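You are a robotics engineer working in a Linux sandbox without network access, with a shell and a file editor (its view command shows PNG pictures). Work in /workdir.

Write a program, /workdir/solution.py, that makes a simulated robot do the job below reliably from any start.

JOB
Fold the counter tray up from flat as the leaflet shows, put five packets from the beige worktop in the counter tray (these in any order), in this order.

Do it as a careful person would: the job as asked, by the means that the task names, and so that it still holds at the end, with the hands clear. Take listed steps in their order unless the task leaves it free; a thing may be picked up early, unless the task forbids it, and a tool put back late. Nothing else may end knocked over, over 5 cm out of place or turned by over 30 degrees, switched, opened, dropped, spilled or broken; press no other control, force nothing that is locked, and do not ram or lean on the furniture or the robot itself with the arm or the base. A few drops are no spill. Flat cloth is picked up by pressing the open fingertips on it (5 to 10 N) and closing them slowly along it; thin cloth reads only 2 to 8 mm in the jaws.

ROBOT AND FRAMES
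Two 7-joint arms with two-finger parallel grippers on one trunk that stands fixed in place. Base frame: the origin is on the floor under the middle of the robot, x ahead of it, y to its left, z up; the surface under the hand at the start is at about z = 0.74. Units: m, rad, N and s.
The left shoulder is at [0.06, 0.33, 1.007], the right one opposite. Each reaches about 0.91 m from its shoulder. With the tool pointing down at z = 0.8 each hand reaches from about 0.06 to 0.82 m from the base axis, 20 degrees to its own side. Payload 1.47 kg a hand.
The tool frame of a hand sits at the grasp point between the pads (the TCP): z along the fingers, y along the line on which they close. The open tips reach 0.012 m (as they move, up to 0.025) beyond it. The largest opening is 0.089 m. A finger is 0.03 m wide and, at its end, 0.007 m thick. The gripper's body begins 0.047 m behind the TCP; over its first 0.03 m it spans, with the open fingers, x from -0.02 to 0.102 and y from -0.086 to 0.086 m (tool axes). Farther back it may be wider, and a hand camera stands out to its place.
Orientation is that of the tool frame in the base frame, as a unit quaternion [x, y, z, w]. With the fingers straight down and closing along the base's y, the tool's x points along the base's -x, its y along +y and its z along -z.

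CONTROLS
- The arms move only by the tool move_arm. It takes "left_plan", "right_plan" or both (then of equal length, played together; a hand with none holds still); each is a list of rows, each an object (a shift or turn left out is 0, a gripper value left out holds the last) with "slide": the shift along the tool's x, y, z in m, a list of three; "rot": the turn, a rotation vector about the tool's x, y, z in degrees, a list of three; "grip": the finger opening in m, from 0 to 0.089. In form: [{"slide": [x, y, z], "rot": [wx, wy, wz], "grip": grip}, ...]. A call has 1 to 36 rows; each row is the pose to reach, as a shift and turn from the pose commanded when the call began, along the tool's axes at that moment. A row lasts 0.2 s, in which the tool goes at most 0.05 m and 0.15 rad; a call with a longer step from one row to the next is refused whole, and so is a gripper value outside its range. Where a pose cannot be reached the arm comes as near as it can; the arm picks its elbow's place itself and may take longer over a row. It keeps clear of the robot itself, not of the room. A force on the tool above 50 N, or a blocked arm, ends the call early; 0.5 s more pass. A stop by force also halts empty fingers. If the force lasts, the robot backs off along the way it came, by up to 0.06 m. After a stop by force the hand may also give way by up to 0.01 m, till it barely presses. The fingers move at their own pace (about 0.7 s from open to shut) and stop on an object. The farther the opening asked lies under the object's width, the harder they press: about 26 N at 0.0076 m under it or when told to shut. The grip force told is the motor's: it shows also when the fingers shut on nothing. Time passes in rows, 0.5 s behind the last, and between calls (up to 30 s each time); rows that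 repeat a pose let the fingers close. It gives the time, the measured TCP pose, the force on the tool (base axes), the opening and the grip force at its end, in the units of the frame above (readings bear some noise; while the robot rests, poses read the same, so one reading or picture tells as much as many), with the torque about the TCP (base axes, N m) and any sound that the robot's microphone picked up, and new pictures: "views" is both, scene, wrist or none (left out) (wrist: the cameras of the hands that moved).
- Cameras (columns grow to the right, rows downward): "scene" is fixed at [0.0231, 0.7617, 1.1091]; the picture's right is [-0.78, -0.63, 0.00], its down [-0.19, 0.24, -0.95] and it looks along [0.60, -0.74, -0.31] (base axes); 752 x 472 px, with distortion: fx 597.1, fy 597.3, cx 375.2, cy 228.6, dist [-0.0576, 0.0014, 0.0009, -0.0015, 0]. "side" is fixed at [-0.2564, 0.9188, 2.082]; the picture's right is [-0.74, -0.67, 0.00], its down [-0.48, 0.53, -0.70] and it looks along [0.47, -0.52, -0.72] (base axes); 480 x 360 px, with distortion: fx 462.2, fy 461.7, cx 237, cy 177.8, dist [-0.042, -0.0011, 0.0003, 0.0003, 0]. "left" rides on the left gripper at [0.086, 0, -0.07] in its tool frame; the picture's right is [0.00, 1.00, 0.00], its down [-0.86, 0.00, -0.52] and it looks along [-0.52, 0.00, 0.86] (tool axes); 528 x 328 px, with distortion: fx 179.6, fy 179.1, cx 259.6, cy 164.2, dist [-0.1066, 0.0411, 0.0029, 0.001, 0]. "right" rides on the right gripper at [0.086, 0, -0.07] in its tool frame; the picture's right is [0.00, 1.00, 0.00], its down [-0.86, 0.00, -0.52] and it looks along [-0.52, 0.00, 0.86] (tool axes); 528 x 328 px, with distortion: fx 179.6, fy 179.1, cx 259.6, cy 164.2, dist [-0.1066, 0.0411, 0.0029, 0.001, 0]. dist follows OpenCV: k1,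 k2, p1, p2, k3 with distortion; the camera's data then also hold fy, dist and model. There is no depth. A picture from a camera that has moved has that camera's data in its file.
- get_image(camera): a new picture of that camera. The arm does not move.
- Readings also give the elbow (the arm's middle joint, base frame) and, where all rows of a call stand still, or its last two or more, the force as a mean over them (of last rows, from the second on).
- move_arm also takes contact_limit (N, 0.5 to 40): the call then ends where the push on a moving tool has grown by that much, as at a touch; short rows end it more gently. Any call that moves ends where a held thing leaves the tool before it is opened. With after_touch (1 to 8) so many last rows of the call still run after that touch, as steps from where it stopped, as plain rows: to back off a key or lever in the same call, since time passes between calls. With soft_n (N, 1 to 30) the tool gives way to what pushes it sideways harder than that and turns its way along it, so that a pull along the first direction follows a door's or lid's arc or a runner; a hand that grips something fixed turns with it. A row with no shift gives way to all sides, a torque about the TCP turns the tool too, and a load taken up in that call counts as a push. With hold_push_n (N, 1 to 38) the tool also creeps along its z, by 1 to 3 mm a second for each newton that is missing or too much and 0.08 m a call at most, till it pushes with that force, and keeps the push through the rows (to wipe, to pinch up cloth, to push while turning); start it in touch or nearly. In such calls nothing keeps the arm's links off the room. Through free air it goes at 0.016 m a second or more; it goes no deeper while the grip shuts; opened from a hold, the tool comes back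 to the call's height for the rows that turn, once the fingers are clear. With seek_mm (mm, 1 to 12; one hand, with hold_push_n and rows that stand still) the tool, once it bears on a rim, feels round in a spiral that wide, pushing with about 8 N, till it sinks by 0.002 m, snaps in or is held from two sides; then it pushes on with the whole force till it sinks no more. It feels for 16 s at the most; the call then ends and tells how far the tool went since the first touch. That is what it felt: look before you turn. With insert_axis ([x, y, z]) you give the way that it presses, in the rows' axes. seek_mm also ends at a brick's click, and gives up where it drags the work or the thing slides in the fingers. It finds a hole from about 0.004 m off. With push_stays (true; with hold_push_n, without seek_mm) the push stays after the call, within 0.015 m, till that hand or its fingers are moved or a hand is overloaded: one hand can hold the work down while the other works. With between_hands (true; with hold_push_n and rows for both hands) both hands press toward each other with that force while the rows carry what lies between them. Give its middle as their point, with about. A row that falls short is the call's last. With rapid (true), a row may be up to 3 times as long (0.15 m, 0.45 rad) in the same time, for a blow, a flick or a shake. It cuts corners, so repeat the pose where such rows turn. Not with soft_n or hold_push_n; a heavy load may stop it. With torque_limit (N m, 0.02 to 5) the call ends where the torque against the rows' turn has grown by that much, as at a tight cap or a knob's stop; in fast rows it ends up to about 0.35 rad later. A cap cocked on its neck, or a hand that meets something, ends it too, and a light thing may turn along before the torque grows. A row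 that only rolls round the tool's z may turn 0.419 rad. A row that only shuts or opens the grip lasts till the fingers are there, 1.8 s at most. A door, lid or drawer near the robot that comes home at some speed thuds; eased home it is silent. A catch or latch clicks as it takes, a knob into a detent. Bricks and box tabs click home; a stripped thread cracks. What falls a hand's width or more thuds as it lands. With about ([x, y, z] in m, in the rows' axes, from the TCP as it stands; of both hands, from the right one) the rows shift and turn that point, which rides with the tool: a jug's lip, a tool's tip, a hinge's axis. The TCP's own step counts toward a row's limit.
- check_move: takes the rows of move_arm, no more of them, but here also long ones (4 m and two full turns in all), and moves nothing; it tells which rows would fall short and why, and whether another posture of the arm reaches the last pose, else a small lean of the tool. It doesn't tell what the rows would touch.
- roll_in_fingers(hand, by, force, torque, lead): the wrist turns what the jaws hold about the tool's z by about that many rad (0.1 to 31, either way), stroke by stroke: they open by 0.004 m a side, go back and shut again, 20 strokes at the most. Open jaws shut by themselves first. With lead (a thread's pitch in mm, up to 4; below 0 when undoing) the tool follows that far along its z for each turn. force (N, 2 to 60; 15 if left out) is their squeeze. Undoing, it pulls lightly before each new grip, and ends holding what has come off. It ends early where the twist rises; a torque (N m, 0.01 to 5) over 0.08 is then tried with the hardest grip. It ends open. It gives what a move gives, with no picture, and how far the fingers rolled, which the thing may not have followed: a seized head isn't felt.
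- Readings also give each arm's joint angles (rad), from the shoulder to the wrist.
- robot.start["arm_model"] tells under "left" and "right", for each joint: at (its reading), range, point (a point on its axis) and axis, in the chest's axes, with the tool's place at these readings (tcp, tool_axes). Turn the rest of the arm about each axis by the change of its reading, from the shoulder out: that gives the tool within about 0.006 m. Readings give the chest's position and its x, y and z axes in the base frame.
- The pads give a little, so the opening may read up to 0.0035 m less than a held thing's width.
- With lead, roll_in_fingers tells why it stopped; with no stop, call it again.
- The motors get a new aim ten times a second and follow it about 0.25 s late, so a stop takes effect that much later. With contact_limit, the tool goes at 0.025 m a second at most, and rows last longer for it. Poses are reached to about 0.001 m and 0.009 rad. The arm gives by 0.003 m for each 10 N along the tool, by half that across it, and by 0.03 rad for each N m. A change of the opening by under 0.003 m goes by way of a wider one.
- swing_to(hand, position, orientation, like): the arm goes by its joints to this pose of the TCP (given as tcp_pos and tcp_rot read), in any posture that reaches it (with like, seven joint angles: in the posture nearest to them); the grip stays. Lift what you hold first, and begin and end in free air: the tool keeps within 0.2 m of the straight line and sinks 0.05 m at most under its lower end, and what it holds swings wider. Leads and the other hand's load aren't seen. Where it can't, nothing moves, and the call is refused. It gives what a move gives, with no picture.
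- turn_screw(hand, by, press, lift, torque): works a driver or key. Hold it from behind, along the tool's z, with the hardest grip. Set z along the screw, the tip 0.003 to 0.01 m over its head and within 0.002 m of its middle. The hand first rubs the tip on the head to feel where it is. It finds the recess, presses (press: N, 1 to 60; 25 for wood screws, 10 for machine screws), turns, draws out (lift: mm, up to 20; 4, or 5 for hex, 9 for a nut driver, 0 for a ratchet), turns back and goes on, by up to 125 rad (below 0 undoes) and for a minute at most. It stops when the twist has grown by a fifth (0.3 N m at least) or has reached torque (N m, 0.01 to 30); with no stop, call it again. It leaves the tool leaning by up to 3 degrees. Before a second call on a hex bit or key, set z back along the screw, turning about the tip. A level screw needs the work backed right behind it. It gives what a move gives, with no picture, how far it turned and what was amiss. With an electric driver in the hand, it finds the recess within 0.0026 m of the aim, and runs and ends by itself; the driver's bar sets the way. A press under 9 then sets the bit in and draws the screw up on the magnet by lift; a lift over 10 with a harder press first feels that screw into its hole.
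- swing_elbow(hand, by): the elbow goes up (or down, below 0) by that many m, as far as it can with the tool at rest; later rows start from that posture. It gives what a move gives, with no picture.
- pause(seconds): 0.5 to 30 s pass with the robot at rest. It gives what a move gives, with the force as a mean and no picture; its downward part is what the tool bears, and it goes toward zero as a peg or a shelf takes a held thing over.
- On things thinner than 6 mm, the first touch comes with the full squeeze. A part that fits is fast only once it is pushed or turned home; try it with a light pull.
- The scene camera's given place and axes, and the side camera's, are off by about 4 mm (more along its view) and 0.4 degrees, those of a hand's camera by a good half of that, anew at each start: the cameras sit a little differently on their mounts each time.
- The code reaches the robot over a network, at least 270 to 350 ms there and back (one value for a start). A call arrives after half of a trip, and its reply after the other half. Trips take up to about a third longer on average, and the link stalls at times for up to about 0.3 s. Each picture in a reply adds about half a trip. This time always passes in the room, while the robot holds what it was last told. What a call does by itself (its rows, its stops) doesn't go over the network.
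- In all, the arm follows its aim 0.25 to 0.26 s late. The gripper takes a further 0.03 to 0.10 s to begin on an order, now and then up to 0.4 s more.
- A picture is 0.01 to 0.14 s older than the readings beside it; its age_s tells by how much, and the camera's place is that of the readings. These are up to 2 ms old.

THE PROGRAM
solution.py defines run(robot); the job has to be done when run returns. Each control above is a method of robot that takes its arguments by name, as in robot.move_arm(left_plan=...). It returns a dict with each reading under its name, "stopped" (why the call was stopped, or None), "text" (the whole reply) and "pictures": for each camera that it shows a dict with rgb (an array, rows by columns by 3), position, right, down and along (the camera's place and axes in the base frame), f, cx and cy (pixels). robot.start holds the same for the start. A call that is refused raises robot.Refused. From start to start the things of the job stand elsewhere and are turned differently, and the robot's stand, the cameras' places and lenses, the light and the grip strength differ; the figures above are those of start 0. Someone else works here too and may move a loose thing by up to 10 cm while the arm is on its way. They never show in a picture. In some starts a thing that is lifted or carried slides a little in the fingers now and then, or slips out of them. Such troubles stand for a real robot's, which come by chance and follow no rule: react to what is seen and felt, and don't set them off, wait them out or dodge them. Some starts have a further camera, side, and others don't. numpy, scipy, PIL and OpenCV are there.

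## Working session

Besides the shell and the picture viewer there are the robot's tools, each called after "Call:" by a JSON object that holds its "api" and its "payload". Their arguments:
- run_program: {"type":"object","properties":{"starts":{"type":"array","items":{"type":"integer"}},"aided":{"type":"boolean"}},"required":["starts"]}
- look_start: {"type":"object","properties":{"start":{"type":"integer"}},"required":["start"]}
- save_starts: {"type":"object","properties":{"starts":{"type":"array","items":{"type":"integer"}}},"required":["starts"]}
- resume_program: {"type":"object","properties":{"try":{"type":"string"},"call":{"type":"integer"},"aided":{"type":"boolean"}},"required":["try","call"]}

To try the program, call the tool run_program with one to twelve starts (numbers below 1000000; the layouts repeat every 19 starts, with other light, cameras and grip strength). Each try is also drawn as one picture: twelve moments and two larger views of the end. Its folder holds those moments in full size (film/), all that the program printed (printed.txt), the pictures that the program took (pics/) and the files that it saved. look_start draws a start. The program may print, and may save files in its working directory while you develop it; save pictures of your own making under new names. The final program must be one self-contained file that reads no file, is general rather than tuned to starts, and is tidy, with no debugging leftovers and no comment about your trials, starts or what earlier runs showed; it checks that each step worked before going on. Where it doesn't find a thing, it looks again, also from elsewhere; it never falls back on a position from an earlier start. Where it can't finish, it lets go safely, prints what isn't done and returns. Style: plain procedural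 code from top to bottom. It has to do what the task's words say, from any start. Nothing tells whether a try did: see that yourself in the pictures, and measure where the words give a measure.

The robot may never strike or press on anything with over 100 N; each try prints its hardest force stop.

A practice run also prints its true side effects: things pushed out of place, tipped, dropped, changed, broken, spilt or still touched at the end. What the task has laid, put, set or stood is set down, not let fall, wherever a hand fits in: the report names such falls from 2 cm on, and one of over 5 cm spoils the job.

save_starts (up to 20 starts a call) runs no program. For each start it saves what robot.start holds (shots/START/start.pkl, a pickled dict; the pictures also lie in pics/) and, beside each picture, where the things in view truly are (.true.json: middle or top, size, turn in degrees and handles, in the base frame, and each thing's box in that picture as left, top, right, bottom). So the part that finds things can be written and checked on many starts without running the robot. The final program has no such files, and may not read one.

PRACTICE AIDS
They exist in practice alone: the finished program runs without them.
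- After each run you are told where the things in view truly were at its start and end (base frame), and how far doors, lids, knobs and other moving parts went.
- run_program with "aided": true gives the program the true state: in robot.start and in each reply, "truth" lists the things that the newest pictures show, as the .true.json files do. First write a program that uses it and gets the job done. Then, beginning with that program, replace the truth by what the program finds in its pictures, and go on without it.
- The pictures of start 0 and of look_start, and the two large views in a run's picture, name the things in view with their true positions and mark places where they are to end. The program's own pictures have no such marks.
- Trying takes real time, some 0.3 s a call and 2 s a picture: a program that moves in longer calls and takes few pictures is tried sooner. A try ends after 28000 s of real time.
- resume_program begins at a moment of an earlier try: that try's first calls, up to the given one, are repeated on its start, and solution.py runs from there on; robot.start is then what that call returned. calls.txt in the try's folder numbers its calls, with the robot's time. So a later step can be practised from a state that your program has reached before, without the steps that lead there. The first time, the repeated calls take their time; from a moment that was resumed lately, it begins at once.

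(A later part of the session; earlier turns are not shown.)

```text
truly, parts that move: counter tray left wall top turns from 90 (shut) to 0 (open) degrees: 0 at the start, 0 to 98.1 on the way, 94.2 at the end; counter tray left outer wall turns from 90 (shut) to 0 (open) degrees: 0 at the start, 0 to 92 on the way, 89.5 at the end; counter tray left inner wall turns from 90 (shut) to 0 (open) degrees: 0 at the start, 0 to 109.1 on the way, 85.1 at the end; counter tray left front ear turns from 90 (shut) to 0 (open) degrees: 0 at the start, -22.5 to 149.9 on the way, 89.6 at the end; counter tray left back ear turns from 90 (shut) to 0 (open) degrees: 0 at the start, -22.6 to 154.9 on the way, 89.6 at the end; counter tray right front ear turns from 90 (shut) to 0 (open) degrees: 0 at the start, -22.5 to 147.5 on the way, 89.6 at the end; counter tray right outer wall turns from 90 (shut) to 0 (open) degrees: 0 at the start, 0 to 90.6 on the way, 89.5 at the end; counter tray right wall top turns from 90 (shut) to 0 (open) degrees: 0 at the start, 0 to 98.7 on the way, 94.8 at the end
The tray is folded and locked, and five packets lie in it.

start 406: the program ran to its end; ended at 909 s after 453 calls; force stops 0; side effects: none; picture: runs/160_start406/film.png
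truly, at the start (base frame, m): counter tray middle [0.528, 0.044, 0.741], turned -106.0 degrees; packet middle [0.419, -0.334, 0.76], turned -77.0 degrees; counter tray inside top [0.531, 0.043, 0.743], turned -106.0 degrees; packet middle [0.616, -0.302, 0.76], turned -66.0 degrees; packet middle [0.644, 0.433, 0.76], turned -88.0 degrees; packet middle [0.4, 0.437, 0.76], turned -103.0 degrees; packet middle [0.397, 0.29, 0.76], turned -108.0 degrees; counter tray right outer wall middle [0.477, -0.129, 0.741], turned to 0.0 degrees (shut 90.0, open 0.0); counter tray right wall top middle [0.469, -0.158, 0.741], turned to 0.0 degrees (shut 90.0, open 0.0); counter tray right front ear middle [0.378, -0.104, 0.741], turned to 0.0 degrees (shut 90.0, open 0.0); counter tray right inner wall middle [0.461, -0.186, 0.741], turned to 0.0 degrees (shut 90.0, open 0.0); counter tray right back ear middle [0.574, -0.162, 0.741], turned to 0.0 degrees (shut 90.0, open 0.0); counter tray front wall middle [0.429, 0.073, 0.741], turned to 0.0 degrees (shut 90.0, open 0.0); counter tray back wall middle [0.627, 0.015, 0.741], turned to 0.0 degrees (shut 90.0, open 0.0); counter tray left front ear middle [0.482, 0.249, 0.741], turned to 0.0 degrees (shut 90.0, open 0.0); counter tray left outer wall middle [0.578, 0.217, 0.741], turned to 0.0 degrees (shut 90.0, open 0.0)
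truly, at the end (base frame, m): counter tray middle [0.478, 0.039, 0.741], turned -101.0 degrees; packet middle [0.502, 0.032, 0.763], turned 169.0 degrees; counter tray inside top [0.482, 0.038, 0.743], turned -101.0 degrees; packet middle [0.442, -0.003, 0.763], turned -9.0 degrees; packet middle [0.487, -0.062, 0.763], turned -11.0 degrees; packet middle [0.456, 0.091, 0.763], turned 170.0 degrees; packet middle [0.522, 0.128, 0.763], turned 170.0 degrees; counter tray right wall top middle [0.451, -0.109, 0.794], turned to 94.1 degrees (shut 90.0, open 0.0); counter tray left wall top middle [0.505, 0.187, 0.794], turned to 93.5 degrees (shut 90.0, open 0.0); counter tray right outer wall middle [0.45, -0.112, 0.768], turned to 89.5 degrees (shut 90.0, open 0.0); counter tray left outer wall middle [0.506, 0.19, 0.768], turned to 89.5 degrees (shut 90.0, open 0.0); counter tray right inner wall middle [0.451, -0.105, 0.768], turned to 85.1 degrees (shut 90.0, open 0.0); counter tray left inner wall middle [0.505, 0.183, 0.768], turned to 85.7 degrees (shut 90.0, open 0.0); counter tray right front ear middle [0.408, -0.101, 0.769], turned to 89.6 degrees (shut 90.0, open 0.0); counter tray right back ear middle [0.494, -0.117, 0.769], turned to 89.6 degrees (shut 90.0, open 0.0); counter tray left back ear middle [0.548, 0.179, 0.769], turned to 89.6 degrees (shut 90.0, open 0.0)
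truly, parts that move: counter tray right outer wall turns from 90 (shut) to 0 (open) degrees: 0 at the start, 0 to 90.6 on the way, 89.5 at the end; counter tray right wall top turns from 90 (shut) to 0 (open) degrees: 0 at the start, 0 to 98.8 on the way, 94.1 at the end; counter tray right front ear turns from 90 (shut) to 0 (open) degrees: 0 at the start, -20.7 to 148.9 on the way, 89.6 at the end; counter tray right inner wall turns from 90 (shut) to 0 (open) degrees: 0 at the start, 0 to 109.2 on the way, 85.1 at the end; counter tray right back ear turns from 90 (shut) to 0 (open) degrees: 0 at the start, -27.7 to 160 on the way, 89.6 at the end; counter tray front wall turns from 90 (shut) to 0 (open) degrees: 0 at the start, 0 to 145.1 on the way, 86.1 at the end; counter tray back wall turns from 90 (shut) to 0 (open) degrees: 0 at the start, 0 to 147.5 on the way, 86.5 at the end; counter tray left front ear turns from 90 (shut) to 0 (open) degrees: 0 at the start, -20.7 to 150.2 on the way, 89.6 at the end
The tray is folded and locked, and five packets lie in it.

start 407: the program ran to its end; ended at 747 s after 353 calls; force stops 0; side effects: none; picture: runs/160_start407/film.png
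truly, at the start (base frame, m): counter tray middle [0.481, -0.005, 0.741], turned 106.0 degrees; packet middle [0.664, 0.336, 0.76], turned -93.0 degrees; counter tray inside top [0.478, -0.006, 0.743], turned 106.0 degrees; packet middle [0.455, 0.349, 0.76], turned -111.0 degrees; packet middle [0.321, 0.381, 0.76], turned -93.0 degrees; packet middle [0.564, -0.337, 0.76], turned -67.0 degrees; packet middle [0.394, -0.4, 0.76], turned -106.0 degrees; counter tray left back ear middle [0.434, -0.21, 0.741], turned to 0.0 degrees (shut 90.0, open 0.0); counter tray left outer wall middle [0.53, -0.178, 0.741], turned to 0.0 degrees (shut 90.0, open 0.0); counter tray right wall top middle [0.424, 0.197, 0.741], turned to 0.0 degrees (shut 90.0, open 0.0); counter tray right inner wall middle [0.416, 0.225, 0.741], turned to 0.0 degrees (shut 90.0, open 0.0); counter tray right outer wall middle [0.433, 0.168, 0.741], turned to 0.0 degrees (shut 90.0, open 0.0); counter tray left wall top middle [0.539, -0.207, 0.741], turned to 0.0 degrees (shut 90.0, open 0.0); counter tray left inner wall middle [0.547, -0.236, 0.741], turned to 0.0 degrees (shut 90.0, open 0.0); counter tray right back ear middle [0.333, 0.144, 0.741], turned to 0.0 degrees (shut 90.0, open 0.0); counter tray right front ear middle [0.529, 0.2, 0.741], turned to 0.0 degrees (shut 90.0, open 0.0)
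truly, at the end (base frame, m): counter tray middle [0.441, -0.039, 0.741], turned 101.0 degrees; packet middle [0.423, -0.092, 0.763], turned 12.0 degrees; counter tray inside top [0.437, -0.04, 0.743], turned 101.0 degrees; packet middle [0.487, -0.128, 0.763], turned 11.0 degrees; packet middle [0.469, -0.036, 0.763], turned -168.0 degrees; packet middle [0.403, 0.002, 0.763], turned -168.0 degrees; packet middle [0.45, 0.061, 0.763], turned -169.0 degrees; counter tray left wall top middle [0.47, -0.187, 0.794], turned to 93.9 degrees (shut 90.0, open 0.0); counter tray right wall top middle [0.411, 0.108, 0.794], turned to 94.6 degrees (shut 90.0, open 0.0); counter tray left outer wall middle [0.471, -0.19, 0.768], turned to 89.5 degrees (shut 90.0, open 0.0); counter tray right outer wall middle [0.411, 0.111, 0.768], turned to 89.5 degrees (shut 90.0, open 0.0); counter tray left inner wall middle [0.469, -0.183, 0.768], turned to 85.4 degrees (shut 90.0, open 0.0); counter tray right inner wall middle [0.412, 0.104, 0.768], turned to 84.6 degrees (shut 90.0, open 0.0); counter tray left front ear middle [0.512, -0.178, 0.768], turned to 89.6 degrees (shut 90.0, open 0.0); counter tray left back ear middle [0.427, -0.195, 0.769], turned to 89.6 degrees (shut 90.0, open 0.0); counter tray right front ear middle [0.453, 0.116, 0.768], turned to 89.6 degrees (shut 90.0, open 0.0)
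truly, parts that move: counter tray left back ear turns from 90 (shut) to 0 (open) degrees: 0 at the start, -20.4 to 153.5 on the way, 89.6 at the end; counter tray left outer wall turns from 90 (shut) to 0 (open) degrees: 0 at the start, 0 to 90.6 on the way, 89.5 at the end; counter tray right wall top turns from 90 (shut) to 0 (open) degrees: 0 at the start, -0.3 to 97.8 on the way, 94.6 at the end; counter tray right inner wall turns from 90 (shut) to 0 (open) degrees: 0 at the start, 0 to 108 on the way, 84.6 at the end; counter tray right outer wall turns from 90 (shut) to 0 (open) degrees: 0 at the start, -0.1 to 92.2 on the way, 89.5 at the end; counter tray left wall top turns from 90 (shut) to 0 (open) degrees: 0 at the start, 0 to 98.8 on the way, 93.9 at the end; counter tray left inner wall turns from 90 (shut) to 0 (open) degrees: 0 at the start, 0 to 110.7 on the way, 85.4 at the end; counter tray right back ear turns from 90 (shut) to 0 (open) degrees: 0 at the start, -20.4 to 150 on the way, 89.6 at the end
The tray is folded and locked, and five packets lie in it.

start 408: the program ran to its end; ended at 822 s after 417 calls; force stops 0; side effects: none; picture: runs/160_start408/film.png
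truly, at the start (base frame, m): counter tray middle [0.517, 0.157, 0.741], turned 77.0 degrees; packet middle [0.472, -0.281, 0.76], turned -61.0 degrees; counter tray inside top [0.513, 0.158, 0.743], turned 77.0 degrees; packet middle [0.525, 0.501, 0.76], turned -109.0 degrees; packet middle [0.646, -0.246, 0.76], turned -52.0 degrees; packet middle [0.398, 0.465, 0.76], turned -90.0 degrees; packet middle [0.679, 0.47, 0.76], turned -63.0 degrees; counter tray left outer wall middle [0.477, -0.019, 0.741], turned to 0.0 degrees (shut 90.0, open 0.0); counter tray left wall top middle [0.471, -0.048, 0.741], turned to 0.0 degrees (shut 90.0, open 0.0); counter tray left inner wall middle [0.464, -0.077, 0.741], turned to 0.0 degrees (shut 90.0, open 0.0); counter tray left back ear middle [0.377, -0.001, 0.741], turned to 0.0 degrees (shut 90.0, open 0.0); counter tray left front ear middle [0.576, -0.045, 0.741], turned to 0.0 degrees (shut 90.0, open 0.0); counter tray right back ear middle [0.458, 0.359, 0.741], turned to 0.0 degrees (shut 90.0, open 0.0); counter tray back wall middle [0.416, 0.179, 0.741], turned to 0.0 degrees (shut 90.0, open 0.0); counter tray front wall middle [0.617, 0.134, 0.741], turned to 0.0 degrees (shut 90.0, open 0.0); counter tray right outer wall middle [0.556, 0.332, 0.741], turned to 0.0 degrees (shut 90.0, open 0.0)
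truly, at the end (base frame, m): counter tray middle [0.475, 0.133, 0.741], turned 77.0 degrees; packet middle [0.501, 0.127, 0.763], turned 167.0 degrees; counter tray inside top [0.471, 0.134, 0.743], turned 77.0 degrees; packet middle [0.459, 0.187, 0.763], turned 167.0 degrees; packet middle [0.521, 0.222, 0.763], turned 167.0 degrees; packet middle [0.437, 0.092, 0.763], turned -13.0 degrees; packet middle [0.481, 0.033, 0.763], turned -13.0 degrees; counter tray right wall top middle [0.509, 0.279, 0.794], turned to 94.8 degrees (shut 90.0, open 0.0); counter tray left wall top middle [0.441, -0.013, 0.794], turned to 93.9 degrees (shut 90.0, open 0.0); counter tray right outer wall middle [0.509, 0.283, 0.768], turned to 89.5 degrees (shut 90.0, open 0.0); counter tray left outer wall middle [0.44, -0.016, 0.768], turned to 89.5 degrees (shut 90.0, open 0.0); counter tray right inner wall middle [0.508, 0.276, 0.768], turned to 84.4 degrees (shut 90.0, open 0.0); counter tray right back ear middle [0.466, 0.289, 0.769], turned to 89.6 degrees (shut 90.0, open 0.0); counter tray left inner wall middle [0.441, -0.009, 0.768], turned to 85.3 degrees (shut 90.0, open 0.0); counter tray right front ear middle [0.551, 0.27, 0.768], turned to 89.6 degrees (shut 90.0, open 0.0); counter tray left back ear middle [0.398, -0.003, 0.769], turned to 89.6 degrees (shut 90.0, open 0.0)
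truly, parts that move: counter tray left outer wall turns from 90 (shut) to 0 (open) degrees: 0 at the start, 0 to 90.5 on the way, 89.5 at the end; counter tray left wall top turns from 90 (shut) to 0 (open) degrees: 0 at the start, 0 to 99.1 on the way, 93.9 at the end; counter tray left inner wall turns from 90 (shut) to 0 (open) degrees: 0 at the start, 0 to 109.2 on the way, 85.3 at the end; counter tray left back ear turns from 90 (shut) to 0 (open) degrees: 0 at the start, -23.5 to 153.5 on the way, 89.6 at the end; counter tray left front ear turns from 90 (shut) to 0 (open) degrees: 0 at the start, -62.9 to 158.4 on the way, 89.6 at the end; counter tray right back ear turns from 90 (shut) to 0 (open) degrees: 0 at the start, -23.5 to 149.3 on the way, 89.6 at the end; counter tray back wall turns from 90 (shut) to 0 (open) degrees: 0 at the start, 0 to 146.1 on the way, 86.4 at the end; counter tray front wall turns from 90 (shut) to 0 (open) degrees: 0 at the start, 0 to 156 on the way, 87.5 at the end
The tray is folded and locked, and five packets lie in it.

start 409: the program ran to its end; ended at 789 s after 363 calls; force stops 0; side effects: none; picture: runs/160_start409/film.png
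truly, at the start (base frame, m): counter tray middle [0.509, -0.016, 0.741], turned 104.0 degrees; packet middle [0.417, 0.362, 0.76], turned -96.0 degrees; counter tray inside top [0.505, -0.016, 0.743], turned 104.0 degrees; packet middle [0.512, 0.327, 0.76], turned -85.0 degrees; packet middle [0.624, -0.371, 0.76], turned -84.0 degrees; packet middle [0.706, 0.231, 0.76], turned -80.0 degrees; packet middle [0.433, -0.336, 0.76], turned -100.0 degrees; counter tray right inner wall middle [0.453, 0.217, 0.741], turned to 0.0 degrees (shut 90.0, open 0.0); counter tray right wall top middle [0.46, 0.188, 0.741], turned to 0.0 degrees (shut 90.0, open 0.0); counter tray right outer wall middle [0.467, 0.159, 0.741], turned to 0.0 degrees (shut 90.0, open 0.0); counter tray right front ear middle [0.565, 0.187, 0.741], turned to 0.0 degrees (shut 90.0, open 0.0); counter tray right back ear middle [0.367, 0.14, 0.741], turned to 0.0 degrees (shut 90.0, open 0.0); counter tray left back ear middle [0.453, -0.219, 0.741], turned to 0.0 degrees (shut 90.0, open 0.0); counter tray left outer wall middle [0.551, -0.191, 0.741], turned to 0.0 degrees (shut 90.0, open 0.0); counter tray left wall top middle [0.558, -0.22, 0.741], turned to 0.0 degrees (shut 90.0, open 0.0); counter tray back wall middle [0.409, -0.04, 0.741], turned to 0.0 degrees (shut 90.0, open 0.0)
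truly, at the end (base frame, m): counter tray middle [0.474, -0.022, 0.741], turned 106.0 degrees; packet middle [0.5, -0.015, 0.763], turned -165.0 degrees; counter tray inside top [0.471, -0.023, 0.743], turned 106.0 degrees; packet middle [0.459, -0.075, 0.763], turned 15.0 degrees; packet middle [0.43, 0.014, 0.763], turned -164.0 degrees; packet middle [0.524, -0.108, 0.763], turned 16.0 degrees; packet middle [0.475, 0.077, 0.763], turned -165.0 degrees; counter tray right wall top middle [0.434, 0.122, 0.794], turned to 93.7 degrees (shut 90.0, open 0.0); counter tray left wall top middle [0.515, -0.167, 0.794], turned to 93.3 degrees (shut 90.0, open 0.0); counter tray right outer wall middle [0.433, 0.126, 0.768], turned to 89.5 degrees (shut 90.0, open 0.0); counter tray left outer wall middle [0.516, -0.17, 0.768], turned to 89.5 degrees (shut 90.0, open 0.0); counter tray right inner wall middle [0.435, 0.119, 0.768], turned to 85.5 degrees (shut 90.0, open 0.0); counter tray left inner wall middle [0.514, -0.163, 0.768], turned to 85.9 degrees (shut 90.0, open 0.0); counter tray right front ear middle [0.476, 0.134, 0.769], turned to 89.6 degrees (shut 90.0, open 0.0); counter tray right back ear middle [0.393, 0.111, 0.767], turned to 89.6 degrees (shut 90.0, open 0.0); counter tray left front ear middle [0.557, -0.155, 0.769], turned to 89.6 degrees (shut 90.0, open 0.0)
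truly, parts that move: counter tray right inner wall turns from 90 (shut) to 0 (open) degrees: 0 at the start, 0 to 109.1 on the way, 85.5 at the end; counter tray right wall top turns from 90 (shut) to 0 (open) degrees: 0 at the start, 0 to 97.9 on the way, 93.7 at the end; counter tray right outer wall turns from 90 (shut) to 0 (open) degrees: 0 at the start, -0.1 to 90.7 on the way, 89.5 at the end; counter tray right front ear turns from 90 (shut) to 0 (open) degrees: 0 at the start, -53 to 154.6 on the way, 89.6 at the end; counter tray right back ear turns from 90 (shut) to 0 (open) degrees: 0 at the start, -22.6 to 149.5 on the way, 89.6 at the end; counter tray left back ear turns from 90 (shut) to 0 (open) degrees: 0 at the start, -22.6 to 153.1 on the way, 89.6 at the end; counter tray left outer wall turns from 90 (shut) to 0 (open) degrees: 0 at the start, -0.1 to 90.5 on the way, 89.5 at the end; counter tray left wall top turns from 90 (shut) to 0 (open) degrees: 0 at the start, 0 to 98.9 on the way, 93.3 at the end
The tray is folded and locked, and five packets lie in it.
```

View /workdir/runs/160_start400/film.png

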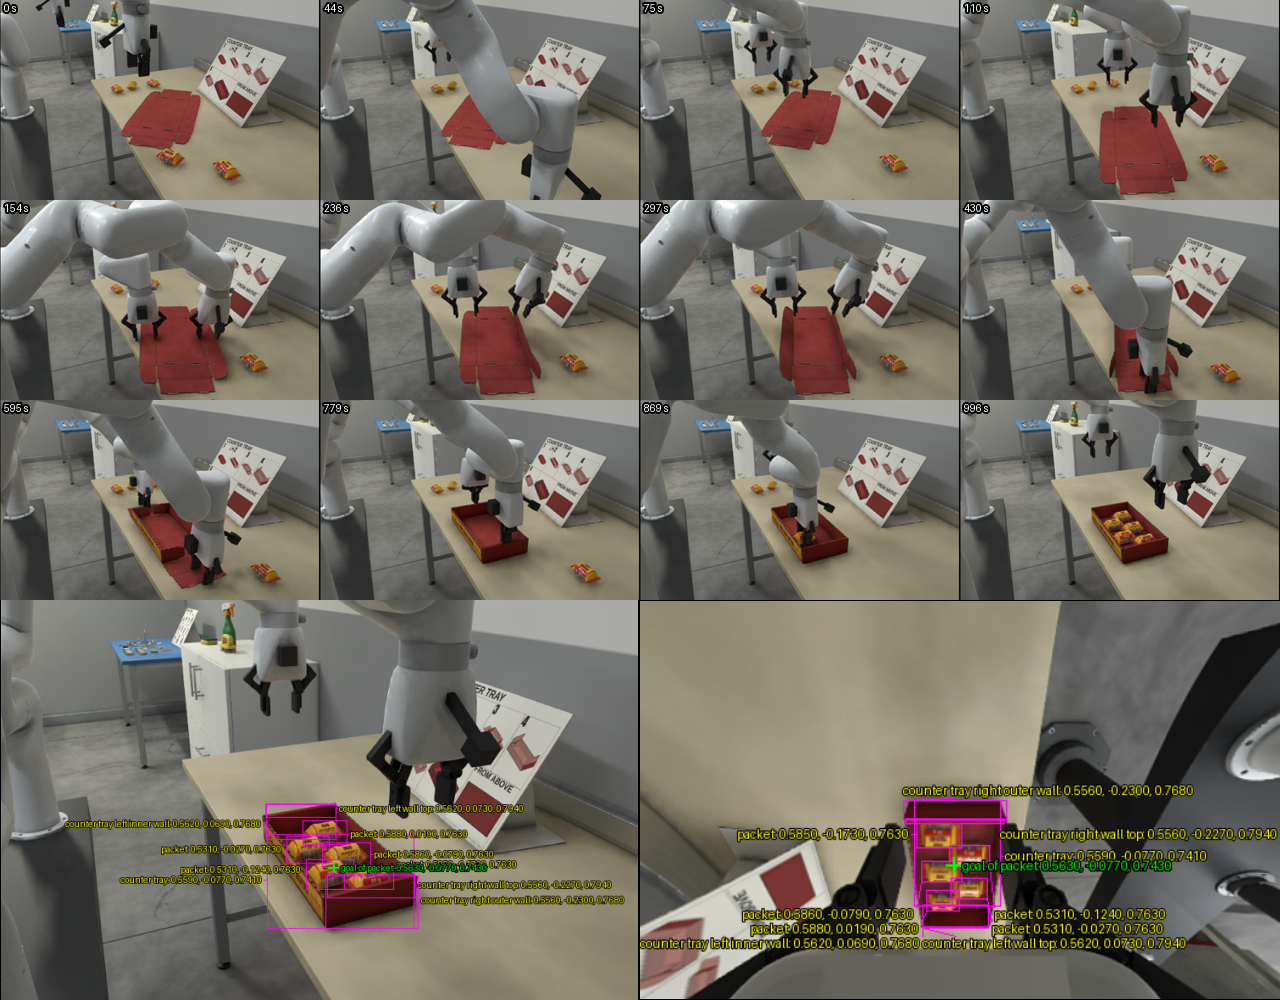

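```bash
cd /workdir && ls runs/160_start400 runs/160_start400/film | head -40; head -5 runs/160_start400/calls.txt | cut -c1-300; for d in runs/160_*; do echo "$d clicks=$(grep -o click $d/calls.txt | wc -l) left_tool=$(grep -c 'left the tool' $d/calls.txt) hold_push=$(grep -c hold_push $d/calls.txt)"; done
```

```text
runs/160_start400:
calls.txt
film
film.png
pics
printed.txt
solution.py

runs/160_start400/film:
00_0s.png
01_44s.png
02_75s.png
03_110s.png
04_154s.png
05_236s.png
06_297s.png
07_430s.png
08_595s.png
09_779s.png
10_869s.png
11_996s.png
1 8.3 s move_arm
2 10.8 s move_arm
3 11.1 s get_image
4 11.6 s get_image
5 15.3 s move_arm
runs/160_start400 clicks=0 left_tool=0 hold_push=0
runs/160_start401 clicks=0 left_tool=0 hold_push=0
runs/160_start402 clicks=0 left_tool=0 hold_push=0
runs/160_start403 clicks=0 left_tool=0 hold_push=0
runs/160_start404 clicks=0 left_tool=0 hold_push=0
runs/160_start405 clicks=0 left_tool=0 hold_push=0
runs/160_start406 clicks=0 left_tool=0 hold_push=0
runs/160_start407 clicks=0 left_tool=0 hold_push=0
runs/160_start408 clicks=0 left_tool=0 hold_push=0
runs/160_start409 clicks=0 left_tool=0 hold_push=0
```

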